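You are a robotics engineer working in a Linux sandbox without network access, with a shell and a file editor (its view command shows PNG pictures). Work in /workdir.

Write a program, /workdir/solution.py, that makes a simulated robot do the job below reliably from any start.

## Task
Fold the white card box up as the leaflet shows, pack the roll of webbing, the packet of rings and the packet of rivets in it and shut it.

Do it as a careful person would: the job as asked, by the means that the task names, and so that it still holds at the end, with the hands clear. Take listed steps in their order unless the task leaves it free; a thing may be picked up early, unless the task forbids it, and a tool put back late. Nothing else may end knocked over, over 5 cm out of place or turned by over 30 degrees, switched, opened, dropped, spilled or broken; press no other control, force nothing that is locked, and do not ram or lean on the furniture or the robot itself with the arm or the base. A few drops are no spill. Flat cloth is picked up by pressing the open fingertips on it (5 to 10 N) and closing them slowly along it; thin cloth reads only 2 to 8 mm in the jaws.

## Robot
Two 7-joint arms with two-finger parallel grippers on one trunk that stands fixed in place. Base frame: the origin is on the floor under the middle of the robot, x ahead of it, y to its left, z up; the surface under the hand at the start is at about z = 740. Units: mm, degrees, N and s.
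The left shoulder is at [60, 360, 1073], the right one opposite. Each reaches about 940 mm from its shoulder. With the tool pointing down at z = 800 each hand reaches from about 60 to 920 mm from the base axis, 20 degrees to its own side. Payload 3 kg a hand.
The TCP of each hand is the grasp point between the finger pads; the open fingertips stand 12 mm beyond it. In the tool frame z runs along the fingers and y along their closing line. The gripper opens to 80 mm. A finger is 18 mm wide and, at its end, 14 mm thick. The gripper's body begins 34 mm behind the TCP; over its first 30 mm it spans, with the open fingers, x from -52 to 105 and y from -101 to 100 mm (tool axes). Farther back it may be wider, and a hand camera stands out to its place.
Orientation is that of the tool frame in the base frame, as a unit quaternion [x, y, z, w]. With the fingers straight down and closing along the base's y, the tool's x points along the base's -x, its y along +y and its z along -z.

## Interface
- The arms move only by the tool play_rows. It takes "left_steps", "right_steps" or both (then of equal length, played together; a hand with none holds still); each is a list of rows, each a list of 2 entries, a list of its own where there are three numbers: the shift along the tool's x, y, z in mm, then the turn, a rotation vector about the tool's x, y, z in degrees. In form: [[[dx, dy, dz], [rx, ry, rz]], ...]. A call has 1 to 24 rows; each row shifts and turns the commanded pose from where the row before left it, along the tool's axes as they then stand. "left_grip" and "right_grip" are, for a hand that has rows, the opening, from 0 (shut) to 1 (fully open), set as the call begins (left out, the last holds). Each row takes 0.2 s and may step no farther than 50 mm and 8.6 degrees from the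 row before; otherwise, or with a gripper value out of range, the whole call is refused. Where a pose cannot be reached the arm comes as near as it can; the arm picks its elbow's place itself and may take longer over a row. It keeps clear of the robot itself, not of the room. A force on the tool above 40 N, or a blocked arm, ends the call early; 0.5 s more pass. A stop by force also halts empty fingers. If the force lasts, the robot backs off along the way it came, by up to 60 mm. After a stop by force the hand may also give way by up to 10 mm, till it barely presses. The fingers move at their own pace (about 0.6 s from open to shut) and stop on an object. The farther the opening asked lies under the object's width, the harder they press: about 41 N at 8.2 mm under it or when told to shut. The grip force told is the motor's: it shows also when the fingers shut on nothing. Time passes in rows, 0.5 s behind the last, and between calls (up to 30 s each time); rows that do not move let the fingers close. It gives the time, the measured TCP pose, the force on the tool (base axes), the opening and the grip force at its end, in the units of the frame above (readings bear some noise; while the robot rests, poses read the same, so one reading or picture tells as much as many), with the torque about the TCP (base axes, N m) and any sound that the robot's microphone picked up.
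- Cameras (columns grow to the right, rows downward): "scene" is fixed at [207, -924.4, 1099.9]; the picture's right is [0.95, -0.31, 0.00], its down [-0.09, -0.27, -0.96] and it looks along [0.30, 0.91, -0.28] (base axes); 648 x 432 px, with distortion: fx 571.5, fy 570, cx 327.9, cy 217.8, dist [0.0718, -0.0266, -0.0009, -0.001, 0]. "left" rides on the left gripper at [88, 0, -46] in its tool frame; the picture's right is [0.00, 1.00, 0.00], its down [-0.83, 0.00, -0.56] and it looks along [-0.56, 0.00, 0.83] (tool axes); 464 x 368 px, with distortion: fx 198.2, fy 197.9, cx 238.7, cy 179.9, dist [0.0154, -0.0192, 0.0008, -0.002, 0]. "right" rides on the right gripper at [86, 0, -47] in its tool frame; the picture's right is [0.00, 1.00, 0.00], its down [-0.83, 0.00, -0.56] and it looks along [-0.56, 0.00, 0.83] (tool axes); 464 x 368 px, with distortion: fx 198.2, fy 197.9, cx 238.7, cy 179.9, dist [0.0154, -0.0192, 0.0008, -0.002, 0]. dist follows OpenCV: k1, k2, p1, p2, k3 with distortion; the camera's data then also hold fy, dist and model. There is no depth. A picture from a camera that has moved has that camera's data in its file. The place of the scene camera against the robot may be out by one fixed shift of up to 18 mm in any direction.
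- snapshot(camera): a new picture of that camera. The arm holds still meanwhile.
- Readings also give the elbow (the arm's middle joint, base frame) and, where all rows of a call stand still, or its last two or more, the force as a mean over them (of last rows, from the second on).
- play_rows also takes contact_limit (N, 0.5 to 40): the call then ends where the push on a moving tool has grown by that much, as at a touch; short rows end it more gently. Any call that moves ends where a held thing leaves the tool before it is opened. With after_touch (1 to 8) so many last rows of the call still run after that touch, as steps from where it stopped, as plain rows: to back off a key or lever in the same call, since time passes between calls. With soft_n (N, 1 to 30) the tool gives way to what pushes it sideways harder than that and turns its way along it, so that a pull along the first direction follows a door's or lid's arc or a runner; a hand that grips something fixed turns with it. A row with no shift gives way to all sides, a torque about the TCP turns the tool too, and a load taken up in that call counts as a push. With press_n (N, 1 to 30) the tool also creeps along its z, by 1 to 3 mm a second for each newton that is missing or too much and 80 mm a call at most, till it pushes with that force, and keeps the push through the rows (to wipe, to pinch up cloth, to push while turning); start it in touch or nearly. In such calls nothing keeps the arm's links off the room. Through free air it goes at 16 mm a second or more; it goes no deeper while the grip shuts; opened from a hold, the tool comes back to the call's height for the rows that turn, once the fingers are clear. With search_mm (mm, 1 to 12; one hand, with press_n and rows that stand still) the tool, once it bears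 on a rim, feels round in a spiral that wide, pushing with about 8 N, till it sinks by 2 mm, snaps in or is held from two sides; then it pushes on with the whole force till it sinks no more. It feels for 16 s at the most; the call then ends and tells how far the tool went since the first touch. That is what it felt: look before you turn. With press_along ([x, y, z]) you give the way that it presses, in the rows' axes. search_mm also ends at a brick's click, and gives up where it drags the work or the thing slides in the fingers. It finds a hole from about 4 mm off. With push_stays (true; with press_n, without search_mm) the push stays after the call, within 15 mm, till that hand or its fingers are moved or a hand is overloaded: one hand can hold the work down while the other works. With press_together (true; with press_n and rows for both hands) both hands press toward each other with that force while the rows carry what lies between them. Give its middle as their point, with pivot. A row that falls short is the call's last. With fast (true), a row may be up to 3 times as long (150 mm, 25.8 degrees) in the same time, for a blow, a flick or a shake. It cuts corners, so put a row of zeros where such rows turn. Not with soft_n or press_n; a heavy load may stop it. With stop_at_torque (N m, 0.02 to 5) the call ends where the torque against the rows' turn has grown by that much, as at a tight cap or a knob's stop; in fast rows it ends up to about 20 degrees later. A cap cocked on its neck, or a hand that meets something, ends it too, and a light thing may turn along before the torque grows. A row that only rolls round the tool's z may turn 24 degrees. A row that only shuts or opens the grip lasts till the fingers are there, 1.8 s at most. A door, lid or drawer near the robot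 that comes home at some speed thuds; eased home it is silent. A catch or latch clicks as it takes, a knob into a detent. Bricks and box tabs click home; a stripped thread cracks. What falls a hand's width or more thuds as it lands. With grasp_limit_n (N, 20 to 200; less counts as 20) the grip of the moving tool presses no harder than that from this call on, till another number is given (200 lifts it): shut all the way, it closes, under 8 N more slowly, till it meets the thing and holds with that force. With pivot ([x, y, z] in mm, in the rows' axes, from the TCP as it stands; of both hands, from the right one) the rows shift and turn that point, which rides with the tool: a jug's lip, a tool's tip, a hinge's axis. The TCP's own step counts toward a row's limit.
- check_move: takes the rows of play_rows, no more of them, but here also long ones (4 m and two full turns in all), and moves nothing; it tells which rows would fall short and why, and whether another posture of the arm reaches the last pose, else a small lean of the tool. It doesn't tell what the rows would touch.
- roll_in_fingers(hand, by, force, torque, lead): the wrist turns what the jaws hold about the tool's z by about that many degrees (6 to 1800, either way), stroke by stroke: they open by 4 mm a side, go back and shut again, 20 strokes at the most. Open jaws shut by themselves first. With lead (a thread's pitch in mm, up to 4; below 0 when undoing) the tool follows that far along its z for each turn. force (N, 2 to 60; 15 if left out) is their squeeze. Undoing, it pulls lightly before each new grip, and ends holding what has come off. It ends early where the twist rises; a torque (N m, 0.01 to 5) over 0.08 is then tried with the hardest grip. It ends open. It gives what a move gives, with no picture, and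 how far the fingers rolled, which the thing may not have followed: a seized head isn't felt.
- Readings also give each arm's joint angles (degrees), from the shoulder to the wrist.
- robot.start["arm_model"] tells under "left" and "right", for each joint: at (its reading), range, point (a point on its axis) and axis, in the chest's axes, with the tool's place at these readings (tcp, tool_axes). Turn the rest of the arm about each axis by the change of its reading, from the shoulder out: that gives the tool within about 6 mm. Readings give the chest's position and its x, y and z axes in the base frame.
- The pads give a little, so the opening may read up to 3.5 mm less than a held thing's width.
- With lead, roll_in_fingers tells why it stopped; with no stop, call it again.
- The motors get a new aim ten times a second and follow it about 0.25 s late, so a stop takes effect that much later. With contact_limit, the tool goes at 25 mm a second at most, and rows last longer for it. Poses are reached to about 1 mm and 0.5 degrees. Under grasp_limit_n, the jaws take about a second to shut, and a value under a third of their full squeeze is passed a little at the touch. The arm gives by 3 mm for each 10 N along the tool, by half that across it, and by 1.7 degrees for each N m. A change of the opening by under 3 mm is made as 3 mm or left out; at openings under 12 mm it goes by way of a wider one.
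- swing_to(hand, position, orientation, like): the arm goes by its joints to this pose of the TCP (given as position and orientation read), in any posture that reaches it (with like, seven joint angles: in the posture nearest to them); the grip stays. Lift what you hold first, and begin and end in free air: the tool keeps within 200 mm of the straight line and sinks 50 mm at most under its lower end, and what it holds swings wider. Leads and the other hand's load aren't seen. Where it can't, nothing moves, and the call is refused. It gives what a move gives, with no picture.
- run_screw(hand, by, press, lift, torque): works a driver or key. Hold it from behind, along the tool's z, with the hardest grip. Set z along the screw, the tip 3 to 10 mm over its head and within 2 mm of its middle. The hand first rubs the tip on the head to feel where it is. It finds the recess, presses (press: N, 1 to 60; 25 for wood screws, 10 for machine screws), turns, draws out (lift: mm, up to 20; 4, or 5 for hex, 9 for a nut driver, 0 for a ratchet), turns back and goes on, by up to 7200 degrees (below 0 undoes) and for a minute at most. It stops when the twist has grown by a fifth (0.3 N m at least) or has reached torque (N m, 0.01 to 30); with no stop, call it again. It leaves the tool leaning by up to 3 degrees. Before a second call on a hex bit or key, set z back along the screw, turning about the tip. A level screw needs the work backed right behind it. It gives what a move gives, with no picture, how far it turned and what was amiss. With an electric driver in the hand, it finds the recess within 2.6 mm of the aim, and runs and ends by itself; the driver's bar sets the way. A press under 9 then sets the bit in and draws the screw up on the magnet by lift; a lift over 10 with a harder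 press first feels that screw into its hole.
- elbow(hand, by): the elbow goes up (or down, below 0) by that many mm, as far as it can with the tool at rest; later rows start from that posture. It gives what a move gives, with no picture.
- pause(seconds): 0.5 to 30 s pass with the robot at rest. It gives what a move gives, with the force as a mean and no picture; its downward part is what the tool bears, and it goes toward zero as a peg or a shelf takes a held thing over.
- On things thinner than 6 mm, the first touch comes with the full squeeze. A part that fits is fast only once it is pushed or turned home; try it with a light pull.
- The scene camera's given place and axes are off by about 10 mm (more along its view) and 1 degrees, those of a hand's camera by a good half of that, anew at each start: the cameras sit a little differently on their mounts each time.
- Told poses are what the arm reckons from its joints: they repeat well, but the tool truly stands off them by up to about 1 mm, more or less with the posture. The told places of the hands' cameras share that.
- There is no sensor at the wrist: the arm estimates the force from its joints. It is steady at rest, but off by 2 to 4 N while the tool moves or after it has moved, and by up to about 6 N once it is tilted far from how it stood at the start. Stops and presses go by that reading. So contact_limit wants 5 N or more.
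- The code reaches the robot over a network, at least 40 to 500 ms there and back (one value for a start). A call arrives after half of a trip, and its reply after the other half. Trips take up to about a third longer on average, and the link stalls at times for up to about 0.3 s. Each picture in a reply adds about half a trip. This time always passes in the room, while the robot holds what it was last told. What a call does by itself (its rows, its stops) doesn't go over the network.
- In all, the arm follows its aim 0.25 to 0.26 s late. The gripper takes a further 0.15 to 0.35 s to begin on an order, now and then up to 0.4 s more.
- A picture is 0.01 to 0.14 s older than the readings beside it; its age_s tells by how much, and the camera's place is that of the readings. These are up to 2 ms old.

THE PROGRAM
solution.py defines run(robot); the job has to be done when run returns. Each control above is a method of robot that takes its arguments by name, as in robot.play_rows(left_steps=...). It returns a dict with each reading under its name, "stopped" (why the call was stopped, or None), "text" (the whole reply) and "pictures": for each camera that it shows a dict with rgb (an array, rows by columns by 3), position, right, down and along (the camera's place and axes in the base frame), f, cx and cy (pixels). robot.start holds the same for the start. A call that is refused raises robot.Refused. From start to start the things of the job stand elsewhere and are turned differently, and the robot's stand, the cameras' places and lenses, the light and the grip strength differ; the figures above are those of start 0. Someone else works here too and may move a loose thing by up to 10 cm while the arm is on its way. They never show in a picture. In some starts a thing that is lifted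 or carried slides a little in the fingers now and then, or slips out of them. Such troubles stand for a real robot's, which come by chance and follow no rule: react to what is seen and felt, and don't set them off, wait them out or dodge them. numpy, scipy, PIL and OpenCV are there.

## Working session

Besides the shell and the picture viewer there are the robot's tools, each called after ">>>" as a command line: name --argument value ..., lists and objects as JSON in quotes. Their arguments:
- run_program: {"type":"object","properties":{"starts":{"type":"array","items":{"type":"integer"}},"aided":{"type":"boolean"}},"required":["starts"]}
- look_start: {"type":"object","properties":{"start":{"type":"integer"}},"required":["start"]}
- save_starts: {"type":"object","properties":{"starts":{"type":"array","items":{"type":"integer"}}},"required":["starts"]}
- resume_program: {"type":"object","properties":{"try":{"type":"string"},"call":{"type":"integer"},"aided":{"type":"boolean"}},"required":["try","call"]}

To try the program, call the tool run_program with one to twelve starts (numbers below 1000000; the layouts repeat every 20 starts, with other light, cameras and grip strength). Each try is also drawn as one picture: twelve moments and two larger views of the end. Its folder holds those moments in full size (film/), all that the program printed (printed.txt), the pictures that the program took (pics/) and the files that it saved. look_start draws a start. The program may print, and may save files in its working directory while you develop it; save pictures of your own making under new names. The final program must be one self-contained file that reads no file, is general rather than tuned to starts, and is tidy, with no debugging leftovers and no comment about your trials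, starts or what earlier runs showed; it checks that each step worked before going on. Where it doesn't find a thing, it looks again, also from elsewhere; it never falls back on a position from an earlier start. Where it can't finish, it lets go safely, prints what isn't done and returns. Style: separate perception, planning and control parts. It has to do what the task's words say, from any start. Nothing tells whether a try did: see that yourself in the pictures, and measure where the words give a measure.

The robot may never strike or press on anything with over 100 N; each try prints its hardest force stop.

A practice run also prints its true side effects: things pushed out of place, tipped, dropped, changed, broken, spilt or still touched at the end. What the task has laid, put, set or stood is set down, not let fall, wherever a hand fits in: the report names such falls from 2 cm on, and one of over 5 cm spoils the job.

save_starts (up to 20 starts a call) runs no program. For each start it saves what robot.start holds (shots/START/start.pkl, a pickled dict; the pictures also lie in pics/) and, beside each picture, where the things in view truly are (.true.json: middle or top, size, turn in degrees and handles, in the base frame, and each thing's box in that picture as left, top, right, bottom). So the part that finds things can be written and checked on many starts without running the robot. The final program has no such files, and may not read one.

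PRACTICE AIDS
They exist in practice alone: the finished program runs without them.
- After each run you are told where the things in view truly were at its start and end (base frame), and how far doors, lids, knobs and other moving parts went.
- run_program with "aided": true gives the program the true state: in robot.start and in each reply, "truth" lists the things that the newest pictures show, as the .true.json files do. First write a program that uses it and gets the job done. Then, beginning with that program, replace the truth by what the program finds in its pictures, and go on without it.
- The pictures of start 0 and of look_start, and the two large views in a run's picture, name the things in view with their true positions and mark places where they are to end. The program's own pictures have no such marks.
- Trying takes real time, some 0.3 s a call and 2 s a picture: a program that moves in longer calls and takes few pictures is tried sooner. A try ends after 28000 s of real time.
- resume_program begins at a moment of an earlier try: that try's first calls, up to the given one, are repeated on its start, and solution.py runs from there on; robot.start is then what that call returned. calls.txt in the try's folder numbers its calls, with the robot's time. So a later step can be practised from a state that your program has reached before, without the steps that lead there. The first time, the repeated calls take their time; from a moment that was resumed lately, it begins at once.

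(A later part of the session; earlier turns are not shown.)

```bash
cd /workdir && cat src/d_plan.py
```

```text
# ======================================================================================
# Planning: where to work
# ======================================================================================

TRAVEL_HEIGHT, LID_HEADROOM = 110.0, 260.0
VIEW_HEIGHT, CLOSE_VIEW_HEIGHT = 250.0, 140.0
SURVEY_XS = (430, 630, 330, 530)
WORK_Y, WORK_YAW = -105.0, -10.0


def rectangle(x, y):
    return np.array([(x[0], y[0]), (x[1], y[0]), (x[1], y[1]), (x[0], y[1])], float)


# In the box's frame: where card or fingers come down to the table, and where the hands' bodies pass.
FINGER_ZONE = (rectangle((-180, 180), (-170, 300)), rectangle((-95, 95), (-205, 350)), rectangle((-22, 22), (-300, 385)))
HAND_ZONE = (rectangle((-250, 252), (-70, 25)), rectangle((-240, 240), (170, 250)), rectangle((-205, 205), (-200, 330)),
             rectangle((-110, 110), (-350, 450)))
NEAR_SIDE_ZONE = rectangle((-260, 150), (-140, 140))
BLANK_OUTLINE = np.vstack([panel.outline for panel in PANELS.values()])


def rim_points(polygon, spacing=12.0):
    return np.vstack([np.linspace(a, b, int(np.linalg.norm(b - a) / spacing) + 2)
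                      for a, b in zip(polygon, np.roll(polygon, -1, axis=0))])


class Site:
    """The free room on the table, from the first pictures: whatever is not wood, blank or goods is in the way."""

    def __init__(self, views, box, sightings):
        self.map = TableMap(views)
        wood = ndimage.binary_opening(self.map.wood, np.ones((3, 3)))
        labels, _ = ndimage.label(ndimage.binary_dilation(wood, iterations=3))
        wood &= labels == np.bincount(labels[wood]).argmax()
        seen = self.map.points[wood][:, :2]
        table = self.map.footprint([np.vstack([seen, seen + [600, 0]])])
        movable = self.grown([c for c in box.slabs().values()], 12) | self.grown([s.corners() for s in sightings], 28)
        clutter = ndimage.binary_erosion(table, iterations=3, border_value=1) & ~self.map.wood & ~movable
        clutter = ndimage.binary_opening(clutter, np.ones((3, 3)))
        self._room = self.signed_distance(clutter)
        self._support = -self.signed_distance(table)

    def signed_distance(self, mask):
        if not mask.any():
            return np.full(mask.shape, 1e3)
        return self.map.CELL * (ndimage.distance_transform_edt(~mask) - ndimage.distance_transform_edt(mask))

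    def grown(self, bodies, margin):
        return self.signed_distance(self.map.footprint(bodies)) < margin

    def _value(self, image, points):
        cells = self.map.cells(points)
        return ndimage.map_coordinates(image, [cells[..., 1], cells[..., 0]], order=1, mode="nearest")

    def room(self, points):
        """Distance to the nearest thing that must stay where it is."""
        return self._value(self._room, points)

    def support(self, points):
        """Distance in from the table's edge."""
        return self._value(self._support, points)

    def distance_to(self, bodies, points):
        return self._value(self.signed_distance(self.map.footprint(bodies)), points)


def choose_workplace(site):
    """Where both arms reach the whole blank, its base lies on the table and the hands have room."""
    hands = np.vstack([rim_points(zone) for zone in HAND_ZONE])
    body = rectangle((-SIDE_HINGE, SIDE_HINGE), (FRONT_HINGE, FLAP_HINGE))

    def cost(frame):
        room = site.room(frame.to_work(hands)).min()
        support = site.support(frame.to_work(body)).min()
        return (max(0, 25 - room) ** 2 + 0.5 * max(0, 30 - support) ** 2 + 0.3 * max(0, 70 - support)
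                + 0.1 * abs(frame.x - 480) + 0.5 * abs(frame.y - WORK_Y) + 3 * abs(frame.yaw - WORK_YAW))

    return min((Frame(x, WORK_Y + dy, WORK_YAW + turn) for x in range(340, 720, 5) for dy in (-15, 0, 15)
                for turn in (-5, 0, 5)), key=cost)


def choose_first_place(site, start):
    """The nearest place at which both hands can fold the blank's near side without turning it."""
    def cost(frame):
        room = min(site.room(frame.to_work(rim_points(NEAR_SIDE_ZONE))).min(), site.room(frame.to_work(BLANK_OUTLINE)).min() + 10)
        support = site.support(frame.to_work([(-135, -15), (-135, 15)])).min()
        shortfall = max(0, 15 - room) + max(0, -support) + max(0, abs(frame.y) - 115) + max(0, abs(frame.x - 530) - 170)
        return 5 * shortfall + frame.distance(start)

    return min((replace(start, x=start.x + dx, y=start.y + dy) for dx in range(-100, 101, 10) for dy in range(-250, 251, 10)),
               key=cost)


def plan_drag(site, start, goal):
    """The blank's places on the way to the goal, bowed toward the robot where it would brush something."""
    def way(bow):
        return [Frame(start.x + t * (goal.x - start.x) - bow * sin(180 * t), start.y + t * (goal.y - start.y),
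                      start.yaw + t * (goal.yaw - start.yaw)) for t in np.linspace(0, 1, 9)]

    def room(frames):
        return min(site.room(frame.to_work(BLANK_OUTLINE)).min() for frame in frames[1:])

    return max((way(bow) for bow in (0, 15, 30, 45)), key=lambda frames: min(room(frames), 15))


def needed_ground(frames, workplace):
    """What must be free of loose things for drawing the blank along these places and for folding it."""
    return ([frame.to_work(BLANK_OUTLINE) for frame in frames] + [frames[-1].to_work(rectangle((-180, 0), (-70, 70)))]
            + [workplace.to_work(zone) for zone in FINGER_ZONE])


def in_the_way(site, sighting, ground):
    return site.distance_to(ground, rim_points(sighting.corners()[:, :2])).min() < 8


def hand_for(place):
    return LEFT if place.y > 0 else RIGHT


def choose_parking(site, sighting, ground, neighbours):
    """The nearest spot that is out of the way and leaves room for the hand."""
    spots = site.map.points[::2, ::2].reshape(-1, 3)
    radius = sighting.goods.radius
    shortfall = (np.maximum(0, radius + 25 - site.distance_to(ground, spots))
                 + np.maximum(0, radius + 45 - site.distance_to(neighbours, spots))
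                 + np.maximum(0, 125 - site.room(spots)) * 0.5 + np.maximum(0, radius + 25 - site.room(spots))
                 + np.maximum(0, radius + 15 - site.support(spots))
                 + np.maximum(0, np.linalg.norm(spots[:, :2] - SHOULDER[hand_for(sighting.frame)], axis=1) - 680)
                 + np.maximum(0, 290 - spots[:, 0]))
    return spots[np.argmin(20 * shortfall + np.linalg.norm(spots - sighting.frame.origin, axis=1))]


def within_walls(box, place):
    return bool((abs(box.frame.to_local(place[:2])) < [SIDE_HINGE, BACK_HINGE]).all())


def well_packed(box, sighting):
    """Whether the thing lies in the box, under the lid's height and clear of where the flap and the wings go."""
    x, y, z = box.frame.to_local(sighting.corners()).T
    return abs(x).max() < 82 and y.min() > -69 and y.max() < 86 and z.max() < 47


# ======================================================================================
# Planning: poses and paths of the hands
# ======================================================================================

def outward(hand):
    return 1 if hand == LEFT else -1


def view_pose(place, turn, height, lean=18.0):
    """The pose whose camera stands over a place and looks nearly straight down."""
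    direction = heading(turn)
    return Frame().pose(np.r_[np.asarray(place)[:2] - 72 * direction, height], turn, -lean * direction)


def rest_pose(hand, frame):
    return Frame().pose([np.clip(frame.x - 20, 420, 520), 360 * outward(hand), 200], 180)


def pressing(hand, pose, depth):
    """The aim that presses down from a pose with some 2.4 N for each millimetre of depth.

    The arm gives aslant, along the line to its shoulder; aiming the same way keeps the tips from skidding.
    """
    return shifted(pose, depth * np.r_[0.28 * unit(SHOULDER[hand] - pose[:2]), -1])


@dataclass(frozen=True)
class Prop:
    """Fingertips that hold the card down, in the box's frame; `edge` is the line across the tips that bears."""
    place: tuple
    turn: float
    lean: tuple = (0, 0)
    gap: float = 70.0
    edge: float = 0.0
    level: float = CARD
    depth: float = 7.5
    brace: tuple = (0, 0)

    def over(self, frame, height):
        return frame.pose([*self.place, self.level + height], self.turn, self.lean, TIP + [self.edge, 0, 0])

    def aim(self, hand, frame):
        return pressing(hand, shifted(self.over(frame, 0.2), frame.axes @ [*self.brace, 0]), self.depth)


DRAG_PROP = Prop((0, 0), 180, depth=6.5)


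def wall_grip(hand, frame):
    """The fingers astride the near side wall."""
    return frame.pose([-SIDE_HINGE - 1, 0, 28], 180 - 90 * outward(hand))


def grasp_height(goods):
    """How far over its underside the fingertips take a thing; the palm has to stay over its top."""
    return max(9.0, goods.height - 34)


def finger_spots(frame, goods, opening):
    """Outlines of the two fingers beside a thing that is held across its width."""
    return [frame.to_work(rectangle((-10, 10), (s * opening / 2, s * (opening / 2 + 20)))) for s in (-1, 1)]


def plan_grasp(site, hand, sighting, obstacles):
    """The wrist's turn for taking a thing across its width with the fingers clear of its neighbours."""
    opening = min(WIDE_OPEN, sighting.goods.width + 24)
    yaws = range(0, 360, 15) if sighting.goods.round else (sighting.frame.yaw, sighting.frame.yaw + 180)

    def cost(turn):
        frame = replace(sighting.frame, yaw=turn)
        fingers = np.vstack(finger_spots(frame, sighting.goods, opening))
        body = frame.to_work([(0, -101), (0, 101), (105, 0)])
        return (10 * max(0, 8 - min(site.distance_to(obstacles, fingers).min(), site.room(fingers).min()))
                + max(0, 10 - site.room(body).min()) + 0.1 * abs(turn - 180 + 30 * outward(hand)))

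    return min((turn_for(hand, yaw) for yaw in yaws), key=cost), opening


def plan_carry(site, start, goal, obstacles, radius):
    """The way from over one pose to over another: low above the bare table, high above things, and on the robot's side."""
    corner = (start + goal) / 2
    corner[0] = min(start[0], goal[0])
    way = densify([[start, corner, goal]], 15, 8)[0]
    near = np.minimum(site.distance_to(obstacles, way), site.room(way)) < radius + 12
    lifts = ndimage.maximum_filter1d(np.where(near, WALL_TOP + 12, 15), 3)
    return [shifted(pose, [0, 0, lift]) for pose, lift in zip([start, *way], [lifts[0], *lifts])]


# ======================================================================================
# Planning: the folds
# ======================================================================================
# Card springs back to some 0.6 of the angle that it was bent to, so each crease is bent far over.

@dataclass(frozen=True)
class Crease:
    """How a flat panel is raised.  `hinge` lies in the box's frame, with x out over the panel."""
    name: str
    hand: str
    hinge: Frame
    depth: float
    holder: Prop
    bite_turn: float = -90.0
    bite_to: float = 57.0
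    stroke_at: float = 0.0
    stroke_lean: float = 0.0
    peak: float = 0.0
    dwell: float = 0.0
    rest: tuple = (0.0, 0.0)

    def swapped(self):
        """The mirror image of this fold, in which the hands change parts."""
        (x, y), hinge = self.holder.place, self.hinge
        return replace(self, hand=other(self.hand), hinge=Frame(hinge.x, -hinge.y, 360 - hinge.yaw),
                       holder=replace(self.holder, place=(x, -y), turn=360 - self.holder.turn),
                       bite_turn=-self.bite_turn, stroke_at=-self.stroke_at, stroke_lean=-self.stroke_lean)


def lateral_crease(sign, name, hinge, depth, holder_y, stroke_at, peak, dwell, rest):
    """A panel on the far or near side; the hands lean apart so that the forearms pass each other."""
    far = sign == FAR
    holder = Prop((-42 * sign, holder_y), 180 if far else 360, (-10 * sign, 0), brace=(1.3 * sign, 0), edge=9)
    return Crease(part(sign, name), RIGHT if far else LEFT, Frame(sign * hinge[0], hinge[1], 360 if far else 180), depth,
                  holder, stroke_at=stroke_at, stroke_lean=-12, peak=peak, dwell=dwell, rest=rest)


FAR_SIDE, NEAR_SIDE = (lateral_crease(sign, "side", (SIDE_HINGE, -12 * sign), 51.1, 30 * sign, -38, 166, 20, (81, 100))
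                       for sign in (FAR, NEAR))
WINGS = [lateral_crease(sign, "wing", (WING_HINGE, 230 - 10 * sign), 42.6, 218 + 23 * sign, -14, 167, 0, (86, 100))
         for sign in (FAR, NEAR)]
FLAP = Crease("flap", LEFT, Frame(0, FLAP_HINGE, 90), TUCK_DEPTH, Prop((0, 165), 270), bite_turn=90, peak=148, rest=(72, 85))
INNER_WALL = Crease("inner wall", RIGHT, Frame(0, -141, 270), 53.6, Prop((0, 121), 90, (0, 10), edge=9), bite_to=68)
BITE, BITE_GIVE, BITE_BELOW = 7.0, 1.2, 15.0


def bite_pose(crease, hinge, reach, z):
    """The shut fingers' back toward the hinge, with its lowest edge at this reach and height."""
    return hinge.pose([reach, 0, z], crease.bite_turn, (-3, 0), [0, -FINGER_THICKNESS * sin(crease.bite_turn), TIP[2]])


def plan_bite(crease, hinge):
    """Friction on its edge lifts the flat panel while the finger aims along an arc inside that edge."""
    radius, top = crease.depth - BITE, crease.bite_to
    arc = [bite_pose(crease, hinge, *(radius * heading(a) + 0.5 * heading(a - 90) + [-BITE_GIVE, CARD / 2]))
           for a in np.arange(3, top + 1, 3)]
    clear = crease.depth * sin(top) + 8
    return arc, [bite_pose(crease, hinge, reach, clear) for reach in (crease.depth * cos(top) + 3, crease.depth + 8)]


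def plan_stroke(crease, hinge, angle, peak):
    """The fingers' side gets behind the raised panel and lays it over.  Gives the way in, over and out."""
    def pose(reach, z, lean=0.0):
        aside = crease.stroke_lean * np.clip((z - 3) / 25, 0, 1)
        return hinge.pose([reach, crease.stroke_at, z], 0, (lean, aside), [-FINGER_WIDTH / 2, 0, TIP[2]])

    depth, first = crease.depth + 0.5, np.clip(angle - 15, 25, 70)

    def height(a):
        return max(3, CARD / 2 + depth * sin(a) - np.interp(a, [25, 50, 90], [19, 16, 11]))

    way_in = [pose(depth * cos(first) + 13, z) for z in (depth + 12, height(first))]
    over = [pose(depth * cos(first) + 3, height(first))]
    over += [pose((depth - 2) * cos(a) + CARD / 2 * sin(a), height(a)) for a in np.arange(first, 90, 5)]
    over += [pose(*((depth - 11) * heading(a) + CARD / 2 * heading(a - 90) + [0, CARD / 2]), min(8, (a - 90) / 4))
             for a in [*np.arange(90, peak, 5), peak, peak, peak]]
    return way_in, over, over[-3::-3][1:5] + [pose(depth / 2, depth + 10)]


FRONT, BACK = -1, 1
EAR_HAND = {FRONT: RIGHT, BACK: LEFT}
EAR_HOLDER = {FRONT: Prop((0, 190), 90, (0, 12), edge=9), BACK: Prop((0, -165), 270, (0, -12), edge=9)}
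EAR_PEAK, EAR_REST = 160.0, (82.0, 105.0)


def ear_name(sign, end):
    return part(sign, "front ear" if end == FRONT else "back ear")


def plan_ear(frame, sign, end, peak):
    """One finger of the open hand sweeps the ear in and goes back with it as it springs.  Gives the way in and the sweep."""
    hinge = np.array([sign * (SIDE_HINGE + 1), end * EAR_HINGE])

    def pose(angle, z=6.5):
        def along(a):
            return np.array([-sign * sin(a), end * cos(a)])

        wrist = np.clip(angle, 0, 90)
        standoff = CARD / 2 + FINGER_WIDTH / 2 * cos(angle - wrist) + FINGER_THICKNESS / 2 * abs(sin(angle - wrist))
        finger = hinge + 40 * along(angle) + standoff * along(angle - 90)
        place = finger - (WIDE_OPEN + FINGER_THICKNESS) / 2 * along(wrist)
        return frame.pose([*place, z], 180 - 90 * end + sign * end * (wrist - 90))

    way_in = [shifted(pose(-30, TRAVEL_HEIGHT), frame.axes @ [0, 40 * end, 0]), pose(-30, 80), pose(-30)]
    sweep = [*np.arange(-20, 0, 10), *np.arange(0, 91, 7.5), *np.arange(100, peak, 8), peak, peak, peak,
             *np.arange(peak - 10, 78, -8)]
    return way_in, [pose(a) for a in sweep] + [pose(78, 80)]


FRONT_CREASES = ("front wall", "rim", "inner wall")
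FRONT_STATES = ((0, 0, 0), (0, 3, 10), (0, 5, 23), (0, 50, 5), (8, 8, 35), (22, 9, 38), (38, 10, 45), (48, 12, 62), (52, 25, 72),
                (52, 40, 74), (90, 80, 100))


class FrontRoll:
    """Rolling the inner wall over the ears with one finger, the other finger staying outside the front wall."""
    GAP = 56.0
    # The opening, how far inside the wall the inner pad stands, and its height.
    PINCH = ((46, 19, 46), (36, 19.5, 43), (27, 20, 40), (21, 19.6, 37), (16, 14.6, 33), (11, 9.6, 31), (5, 7.1, 29))

    def __init__(self, inner_hinge):
        self.frame = inner_hinge.carry(Frame(INNER_WALL.hinge.y - FRONT_HINGE))

    def pose(self, place, gap, thickness=0.0):
        return self.frame.pose([place[0], 0, place[1]], -90, point=[0, gap / 2 + thickness, TIP[2]])

    @staticmethod
    def on_inner_wall(front, total, along):
        """A point on its outer face when the front wall and the inner wall stand at these angles to the table."""
        rim = front + np.interp(total - front, [0, 45, 65, 115, 140], [0, 10, 16, 18, 28])
        return (WALL_DEPTH * heading(front) + RIM_DEPTH * heading(rim) + along * heading(total)
                + CARD / 2 * heading(total - 90) + [0, CARD / 2])

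    def raising(self):
        edge = WALL_DEPTH + RIM_DEPTH + INNER_DEPTH
        places = [(edge + 10, 70), (edge + 10, 3), (edge - 3, 3)]
        places += [self.on_inner_wall(*stage) + [4.3, -14]
                   for stage in ((0, 30, 46.5), (0, 42, 46.5), (4, 56, 46.5), (14, 74, 50), (28, 92, 50))]
        return [self.pose(place, self.GAP, FINGER_THICKNESS) for place in places]

    def rolling(self):
        by_back = [self.pose(self.on_inner_wall(front, total, 37), self.GAP, FINGER_THICKNESS)
                   for front, total in ((42, 108), (53, 128), (63, 148), (70, 166), (75, 180))]
        return by_back + [self.pose(self.on_inner_wall(front, total, 24), self.GAP) for front, total in ((79, 195), (83, 210))]

    def catching(self):
        """For a wall that has sprung back half way: down on the inner wall, and in with both walls."""
        return [self.pose(place, self.GAP) for place in ((8, 100), (8, 68), (6, 52), (-10, 47), (-22, 45))]

    def pinching(self):
        return [(self.pose((-inside, z), max(gap, 8.5)), gap) for gap, inside, z in self.PINCH]

    def astride(self, depth):
        """The fingers on both sides of the double wall, and the palm aimed `depth` under its rim."""
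        return pressing(RIGHT, self.frame.pose([-4.5, 0, 12], -90), depth)


LID_CREASES = ("back wall", "lid")
LID_STATES = ((0, 0), (6, 0), (12, 0), (18, 1), (24, 3), (30, 8), (40, 18), (47, 30), (50, 42), (56, 52), (68, 62), (80, 72), (87, 82))
RIM_HOLDER = Prop((0, -88), 270, (0, -35), gap=76, edge=5, level=50.5, depth=5.5)


class LidWay:
    """One hand lifts the lid by its flap, gets behind it and lays it over; the other tucks the flap in."""
    LIFT = 57.0
    # Back wall, lid, how far from the lid's crease the finger bears, and the finger's lean.
    RAISING = ((50, 32, 140, 30), (55, 38, 100, 30), (72, 38, 90, 20), (88, 38, 89, 12), (91, 45, 89, 12), (91, 52, 89, 12))

    def __init__(self, box):
        self.frame = box.frame
        self.angles = [box.angle(name) for name in LID_CREASES]
        self.slope = bearing(self.on_lid(*self.angles, LID_DEPTH) - [BACK_HINGE, CARD / 2])

    @staticmethod
    def on_lid(back, lid, along, out=0.0):
        total = back + lid
        return WALL_DEPTH * heading(back) + along * heading(total) + out * heading(total - 90) + [BACK_HINGE, CARD / 2]

    def flap_grip(self, angle, reach=17.0):
        direction = 88 + 0.85 * angle
        return self.frame.pose([0, *(self.on_lid(angle, 0, LID_DEPTH) + reach * heading(direction))], 180, (0, 90 - direction))

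    def finger(self, place, lean):
        return self.frame.pose([0, *place], 90, (0, lean), TIP - [FINGER_WIDTH / 2, 0, 0])

    def pushing(self, back, lid, along, lean=12):
        heel = FINGER_WIDTH * max(0, sin(back + lid + lean - 180))
        return self.finger(self.on_lid(back, lid, along, CARD / 2 + heel), lean)

    def raising(self):
        """From behind the lid as it stands, till it leans over the box."""
        def under_edge(back, lid, along=LID_DEPTH):
            return self.finger(self.on_lid(back, lid, along) - 20 * heading(60), 30)

        now = min(self.slope, 45)
        way = [under_edge(now - 2, 0, 190), under_edge(now - 2, 0, 172), under_edge(now + 1, 0, 160)]
        way += [under_edge(back, lid) for back, lid in ((22, 4), (32, 12), (40, 22)) if back + lid > now + 8]
        return way + [self.pushing(*stage) for stage in self.RAISING]

    def lowering(self, start, end):
        return [self.pushing(90, lid, 89) for lid in np.linspace(start, end, 6)[1:]]

    def tucking(self, y):
        """The leading edges of the open fingertips, a little over the rim."""
        return self.frame.pose([0, y, 70], 270, (0, -30), TIP - [FINGER_WIDTH / 2, 0, 0])
```

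```bash
cd /workdir && cat src/e_control.py
```

```text
# ======================================================================================
# Control
# ======================================================================================

class Stopped(Trouble):
    """A move ended early; `rest` holds, for each hand, the poses that it did not reach."""

    def __init__(self, reason, rest):
        super().__init__(reason)
        self.rest = rest


class Rig:
    """The two arms and their cameras, in the work frame."""

    def __init__(self, robot):
        self.robot = robot
        self.reply = robot.start
        self.mirror = 1
        self.mounts = {hand: np.zeros(7) for hand in HANDS}
        self.aim = {hand: np.r_[0, 0, 0, 180.0, 0, 0] for hand in HANDS}
        self.bearing_down = {}
        self.inexact = set()
        self.clicks = 0
        self.headroom = TRAVEL_HEIGHT
        if "left_position" in self.reply:
            self._lose_aim(HANDS)

    # ---- readings

    def arm(self, hand):
        return hand if self.mirror > 0 else other(hand)

    @property
    def flip(self):
        return np.diag([1.0, self.mirror, 1.0])

    def reading(self, hand, name):
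        return self.reply[f"{self.arm(hand)}_{name}"]

    def measured(self, hand):
        place = self.flip @ self.reading(hand, "position") - [0, 0, TABLE_Z]
        axes = self.flip @ Rotation.from_quat(self.reading(hand, "orientation")).as_matrix() @ self.flip
        back = -axes[:, 2]
        slant = np.hypot(*back[:2])
        lean = back[:2] / max(slant, 1e-9) * np.degrees(np.arctan2(slant, back[2]))
        turn = bearing(rotation([-lean[1], lean[0], 0]).T @ axes[:, 0])
        return np.r_[place, self.aim[hand][3] + wrap(turn - self.aim[hand][3]), lean]

    def lag(self, hand):
        """How far the hand stands off its aim: the arm is a spring, so this tells what it meets."""
        return (self.measured(hand) - self.aim[hand])[:3]

    def load(self, hand):
        return self.reading(hand, "wrist_force")[2]

    def gap(self, hand):
        return self.reading(hand, "finger_gap")

    def holds_something(self, hand):
        return self.gap(hand) > 10 and self.reading(hand, "gripper_force") > 10

    def lowest_tip(self, hand):
        pose = self.measured(hand)
        return min(tool_point(pose, np.array([x, y, 12.0]))[2] for x in (-9, 9) for y in (-14, 14))

    def look(self, hand):
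        arm = self.arm(hand)
        picture = self._ask(self.robot.snapshot, camera=arm)["pictures"][arm]
        return View(picture, self.measured(hand), self.gap(hand), self.mirror, self.mounts[arm])

    def mirror_frame(self):
        self.mirror = -self.mirror
        self.aim = {hand: self.aim[other(hand)] * [1, -1, 1, -1, 1, -1] + [0, 0, 0, 360, 0, 0] for hand in HANDS}
        self.inexact = {other(hand) for hand in self.inexact}

    # ---- moving

    def _lose_aim(self, hands):
        self.inexact |= set(hands)
        for hand in hands:
            self.aim[hand] = self.measured(hand)

    def _ask(self, method, **arguments):
        try:
            reply = method(**arguments)
        except self.robot.Refused as refusal:
            raise Trouble(f"refused: {refusal}") from refusal
        self.clicks += sum(line.count("click") for line in reply["text"].splitlines() if "heard" in line)
        return reply

    def _call(self, method, **arguments):
        self.reply = self._ask(method, **arguments)

    def wait(self, seconds):
        if seconds:
            self._call(self.robot.pause, seconds=seconds)

    def _swing(self, hand, like):
        pose = self.aim[hand]
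        self._call(self.robot.swing_to, hand=self.arm(hand), like=[float(angle) for angle in like],
                   position=(self.flip @ pose[:3] + [0, 0, TABLE_Z]).tolist(),
                   orientation=Rotation.from_matrix(self.flip @ attitude(pose) @ self.flip).as_quat().tolist())
        self.inexact.discard(hand)

    def fix_aim(self, hand):
        """Rows are relative; after a stop, tell the arm its pose outright so that both agree on it."""
        if hand in self.inexact:
            self._swing(hand, self.reading(hand, "joint angles"))

    def straighten(self, hand):
        """An elbow that has wandered sideways would bring the forearms together: stand it upright again."""
        joints = self.reading(hand, "joint angles")
        if abs(joints[4]) > 8:
            note('straighten', hand, np.round(joints))
            self._swing(hand, [0, joints[1], 0, joints[3], 0, joints[5], 0])
            note('   ->', np.round(self.reading(hand, "joint angles")))

    def _rows(self, start, poses):
        rows = []
        for pose in poses:
            axes = attitude(start)
            turn = Rotation.from_matrix(self.flip @ axes.T @ attitude(pose) @ self.flip).as_rotvec(degrees=True)
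            rows.append([(self.flip @ axes.T @ (pose - start)[:3]).tolist(), turn.tolist()])
            start = pose
        return rows

    def play(self, ways, gaps=None, mm=40.0, degrees=8.3, **options):
        """Take the hands through their poses together; raises Stopped where that ends early."""
        dense = densify([[self.aim[hand], *way] for hand, way in ways.items()], mm, degrees)
        ways = dict(zip(ways, dense))
        for first in range(0, dense.shape[1], 24):
            arguments = dict(options)
            for hand, way in ways.items():
                arguments[self.arm(hand) + "_steps"] = self._rows(self.aim[hand], way[first:first + 24])
                if (gaps or {}).get(hand) is not None:
                    arguments[self.arm(hand) + "_grip"] = float(np.clip(gaps[hand] / WIDE_OPEN, 0, 1))
            self._call(self.robot.play_rows, **arguments)
            for hand, way in ways.items():
                self.aim[hand] = way[first:first + 24][-1]
            short = re.search(r".*short by.*", self.reply["text"])
            if self.reply["stopped"] or short:
                reason = str(self.reply["stopped"] or short.group())
                self._lose_aim(HANDS if self.reply["stopped"] else ways)
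                row = re.search(r"row (\d+)", reason)
                done = first + (int(row.group(1)) - 1 if row else 0)
                raise Stopped(reason, {hand: way[done:] for hand, way in ways.items()})

    def move(self, hand, way, gap=None, **options):
        self.play({hand: way}, {hand: gap}, **options)

    def grip(self, hand, gap, rows=5, **options):
        self.move(hand, [self.aim[hand]] * rows, gap, **options)

    def work(self, hand, way, gap=None, **options):
        """A move in touch with the card.  A jolt stops and slackens both arms: press anew and go on."""
        for _ in range(2):
            try:
                return self.move(hand, way, gap, **options)
            except Stopped as stop:
                way = stop.rest[hand]
                holder = other(hand)
                if holder in self.bearing_down:
                    self.move(holder, [self.bearing_down[holder]], mm=2)
        return self.move(hand, way, gap, **options)

    def touch(self, hand, way, force, gap=None):
        """Move gently till something is met; tells whether it was."""
        try:
            self.move(hand, way, gap, mm=3, contact_limit=force)
        except Stopped:
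            return True
        return False

    def travel(self, hand, goal, gap=None, height=0.0):
        """Up, across and down to a pose."""
        height = max(height, self.headroom)
        if hand in self.inexact:
            self.move(hand, [at_height(self.aim[hand], max(height, self.aim[hand][2]))])
            self.fix_aim(hand)
        start = self.aim[hand]
        if gap is not None or not np.allclose(start, goal, atol=0.01):
            self.move(hand, [at_height(start, max(height, start[2])), at_height(goal, max(height, goal[2])), goal], gap)

    def bear_down(self, hand, prop, frame):
        """Press the fingertips on the card and leave them there."""
        self.travel(hand, prop.over(frame, 6), prop.gap)
        self.bearing_down[hand] = prop.aim(hand, frame)
        self.work(hand, [prop.over(frame, 0.5), self.bearing_down[hand]], mm=2)
        if not 0.25 * prop.depth < self.lag(hand)[2] < prop.depth + 5:
            raise Trouble("the fingers do not bear on the card")

    def let_up(self, hand):
        """Back out along the fingers."""
        self.bearing_down.pop(hand, None)
        return shifted(self.aim[hand], -14 * attitude(self.aim[hand])[:, 2])

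    def lift_off(self, hand):
        clear = self.let_up(hand)
        if self.aim[hand][2] < TRAVEL_HEIGHT - 1:
            self.work(hand, [clear, at_height(clear, max(TRAVEL_HEIGHT, clear[2]))])
```

```bash
cd /workdir && sed -n 1,270p src/f_job.py
```

```text
# ======================================================================================
# The job
# ======================================================================================

def succeeds(what, action):
    try:
        action()
    except Trouble as trouble:
        print(f"{what}: {trouble}")
        return False
    return True


class Job:
    def __init__(self, robot):
        self.rig = Rig(robot)
        self.box = None
        self.site = None
        self.workplace = None
        self.doubted = None
        self.is_shut = False
        self.places = {}
        self.packed = set()

    def persist(self, what, done, act, recover, tries=4):
        """Act, draw back and look, till the looks tell that it is done."""
        for _ in range(tries):
            if done():
                return
            if not succeeds(what, act) or not done():
                if not any(succeeds(what, recover) for _ in range(3)):
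                    break
        if not done():
            raise GiveUp(f"no success in {what}")

    # ---- looking

    def survey_views(self, x):
        rig = self.rig
        goals = {hand: Frame().pose([x, 300 * outward(hand), 380], 180, (12, 0)) for hand in HANDS}
        rig.play({hand: [at_height(rig.aim[hand], max(rig.aim[hand][2], 300)), goals[hand]] for hand in HANDS},
                 {hand: WIDE_OPEN for hand in HANDS})
        return [rig.look(hand) for hand in HANDS]

    def survey(self):
        """Find the blank, learn how the cameras sit from views all round it, and map the table."""
        rig = self.rig
        for hand in HANDS:
            rig.fix_aim(hand)
            rig.mounts[hand][:] = 0
        views = []
        for x in SURVEY_XS:
            views += self.survey_views(x)
            box = find_box(views) if len(views) > 2 else None
            if box:
                break
        else:
            raise Trouble("the flat box is not to be seen")
        if abs(box.frame.yaw) > 90:
            rig.mirror_frame()
            for view in views:
                view.mirror()
            box = Box(Frame(box.frame.x, -box.frame.y, wrap(180 - box.frame.yaw)))

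        middle = np.clip(box.frame.to_work([0, 70]), [400, -120], [600, 120])
        for hand in HANDS:
            rig.move(other(hand), [Frame().pose([450, -460 * outward(hand), 330], 180)])
            for turn in (90, 0) if hand == LEFT else (270, 360):
                ahead = np.array([cos(turn), sin(turn)]) * (0 if turn % 180 == 0 else 50)
                rig.move(hand, [view_pose(middle + ahead, turn, 290)])
                views.append(rig.look(hand))
            rig.move(hand, [Frame().pose([450, 460 * outward(hand), 330], 180)])
        box, agreed = fit_box(views, box, mounts=list(rig.mounts.values()), reaches=(12, 7, 3, 2))
        if agreed < 0.6:
            raise Trouble("the pictures of the flat box disagree")
        self.box = box
        self.note_goods(views)
        self.site = Site(views, box, list(self.places.values()))
        self.workplace = choose_workplace(self.site)

    def find_work(self):
        self.persist("finding the flat box", lambda: self.site is not None, self.survey, lambda: None, tries=3)

    def note_goods(self, views):
        for goods in GOODS:
            seen = [s for s in (find_goods(view, goods) for view in views) if s]
            if seen:
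                self.places[goods] = min(seen, key=lambda s: s.misfit)

    def search(self, goods):
        """Look into the box and over the table for a thing whose place is not known."""
        if goods not in self.places:
            self.note_goods([self.view_from_above(0, CLOSE_VIEW_HEIGHT)])
        for x in SURVEY_XS:
            if goods not in self.places:
                self.stand_back()
                self.note_goods(self.survey_views(x))
        if goods not in self.places:
            raise Trouble(f"the {goods.name} is not to be seen")

    def rest(self, hand):
        self.rig.lift_off(hand)
        self.rig.travel(hand, rest_pose(hand, self.workplace))
        self.rig.straighten(hand)

    def stand_back(self):
        for hand in sorted(HANDS, key=lambda hand: -self.rig.aim[hand][0]):
            self.rest(hand)

    def withdraw(self):
        """Leave with the hands clear of the work."""
        if self.workplace is not None:
            any(succeeds("drawing the hands back", self.stand_back) for _ in range(3))

    def view_from_above(self, y, height=VIEW_HEIGHT):
        rig, frame = self.rig, self.box.frame
        place = frame.to_work([-10, y])
        hand = LEFT if place[1] > 0 else RIGHT
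        self.stand_back()
        rig.travel(hand, view_pose(np.minimum(place, [620, 1e3]), 180 + frame.yaw, height), height=height)
        return rig.look(hand)

    def inspect(self, y=0.0, unknowns=()):
        """See where the box lies and how the given creases stand; if need be from elsewhere."""
        for shift, height in ((0, VIEW_HEIGHT), (110, VIEW_HEIGHT + 70), (-110, VIEW_HEIGHT + 70)):
            view = self.view_from_above(y + shift, height)
            box = track_box(view, self.box, unknowns)
            if box:
                self.box = box
                return self.note_goods([view])
        raise Trouble("the box is not to be seen")

    def confirm_box(self, hand):
        """Make sure that nobody has moved the box.  A doubt that the next look from above does not bear out is dropped."""
        frame, doubted, self.doubted = self.box.frame, self.doubted, None
        if doubted is None or frame.distance(doubted) > 4:
            seen, agreed = fit_box([self.rig.look(hand)], self.box, reaches=(6, 3))
            note('approach', round(agreed, 2), seen.frame.origin - frame.origin, round(seen.frame.yaw - frame.yaw, 1))
            if agreed < 0.35 or frame.distance(seen.frame) > 5:
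                self.doubted = frame
                raise Trouble("the box seems to have moved")

    def approach(self, hand, pose, gap):
        self.rest(other(hand))
        self.rig.travel(hand, at_height(pose, TRAVEL_HEIGHT), gap)
        self.confirm_box(hand)

    def hold(self, hand, prop):
        self.approach(hand, prop.over(self.box.frame, 0), prop.gap)
        self.rig.bear_down(hand, prop, self.box.frame)

    # ---- the goods

    def obstacles(self, goods):
        """What stands up from the table beside this thing."""
        raised = [corners for corners in self.box.slabs().values() if corners[..., 2].max() > 10]
        return raised + [sighting.corners() for neighbour, sighting in self.places.items() if neighbour is not goods]

    def pick(self, goods):
        """Look closely, take the thing across its width and make sure of it.  Gives the hand and the sighting."""
        rig = self.rig
        self.search(goods)
        sighting = self.places.pop(goods)
        self.packed.discard(goods)
        hand = hand_for(sighting.frame)
        self.rest(other(hand))
        for _ in range(3):
            turn, opening = plan_grasp(self.site, hand, sighting, self.obstacles(goods))
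            rig.travel(hand, Frame().pose(np.r_[sighting.frame.origin[:2], TRAVEL_HEIGHT], turn), WIDE_OPEN)
            before, sighting = sighting, find_goods(rig.look(hand), goods)
            if sighting is None:
                raise Trouble(f"the {goods.name} is no longer there")
            if sighting.frame.distance(before.frame) < 15:
                break
        if not sighting.goods.round:
            turn += wrap(sighting.frame.yaw - turn, 180)
        floor = CARD if within_walls(self.box, sighting.frame.origin) else 0.0

        def pose(z):
            return Frame().pose(np.r_[sighting.frame.origin[:2], floor + z], turn)

        rig.move(hand, [pose(TRAVEL_HEIGHT - 30)], opening)
        rig.move(hand, [pose(max(WALL_TOP if floor else 0, sighting.goods.height) + 12)])
        if rig.touch(hand, [pose(grasp_height(sighting.goods))], 12):
            raise Trouble(f"the fingers came down on something beside the {goods.name}")
        rig.grip(hand, 0, rows=6)
        note('picked', goods.name, rig.gap(hand), sighting.goods.width, sighting.frame, round(sighting.misfit, 1))
        if abs(rig.gap(hand) + 1 - sighting.goods.width) > 5:
            rig.grip(hand, opening)
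            raise Trouble(f"the fingers missed the {goods.name}")
        return hand, sighting

    def set_down(self, hand, goal):
        """Lower the thing till it bears, wherever it now sits in the fingers, and let go."""
        rig = self.rig
        rig.move(hand, [shifted(goal, [0, 0, 13])], mm=15)
        rig.touch(hand, [shifted(goal, [0, 0, -1.5])], 7)
        rig.grip(hand, rig.gap(hand) + 11)

    def transfer(self, goods, choose_goal, before_lowering=None):
        """Carry a thing to a pose.  If that goes wrong while it is still held, it is put back."""
        rig = self.rig
        hand, sighting = self.pick(goods)
        start, goal = rig.aim[hand], choose_goal(hand, sighting)
        if within_walls(self.box, start) and within_walls(self.box, goal) and abs(goal[3] - start[3]) < 25:
            way = [shifted(pose, [0, 0, 26]) for pose in (start, goal)]
        else:
            way = plan_carry(self.site, start, goal, self.obstacles(goods), sighting.goods.radius)
        try:
            rig.move(hand, way, mm=20)
            if abs(rig.gap(hand) + 1 - sighting.goods.width) > 5:
                raise Trouble(f"the {goods.name} has slipped out")
            if before_lowering:
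                before_lowering(hand)
            self.set_down(hand, goal)
        except Trouble:
            if rig.holds_something(hand):
                rig.travel(hand, shifted(start, [0, 0, 20]))
                self.set_down(hand, start)
            raise
        rig.lift_off(hand)
        self.note_goods([rig.look(hand)])

    def park(self, goods, ground):
        def spot(hand, sighting):
            place = choose_parking(self.site, sighting, ground, self.obstacles(goods))
            return Frame().pose(place + [0, 0, grasp_height(sighting.goods)], self.rig.aim[hand][3])

        self.transfer(goods, spot)

    def clear_ground(self, frames):
        ground = needed_ground(frames, self.workplace)

        def aside(goods):
            sighting = self.places.get(goods)
            return goods in self.packed or (sighting is not None and not in_the_way(self.site, sighting, ground))

        def look_again(goods):
            self.stand_back()
            self.search(goods)

        for goods in GOODS:
            self.persist(f"moving the {goods.name} aside", lambda: aside(goods),
                         lambda: self.park(goods, ground), lambda: look_again(goods))

    def is_packed(self, goods):
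        """It has to lie well in the box, and to have been set down there rather than lost from the fingers."""
        return goods in self.packed and goods in self.places and well_packed(self.box, self.places[goods])

    def pack(self, goods):
        def berth(hand, sighting):
            return self.box.frame.pose(goods.berth.origin + [0, 0, CARD + grasp_height(sighting.goods)], 180)

        def put_in():
            self.transfer(goods, berth, self.confirm_box)
            self.packed.add(goods)

        self.persist(f"packing the {goods.name}", lambda: self.is_packed(goods), put_in, self.inspect, tries=8)

    def check_packing(self):
        """A last look into the box before the lid hides what is in it."""
        self.places.clear()
        for goods in GOODS:
            self.search(goods)
            self.pack(goods)

    # ---- the blank
```

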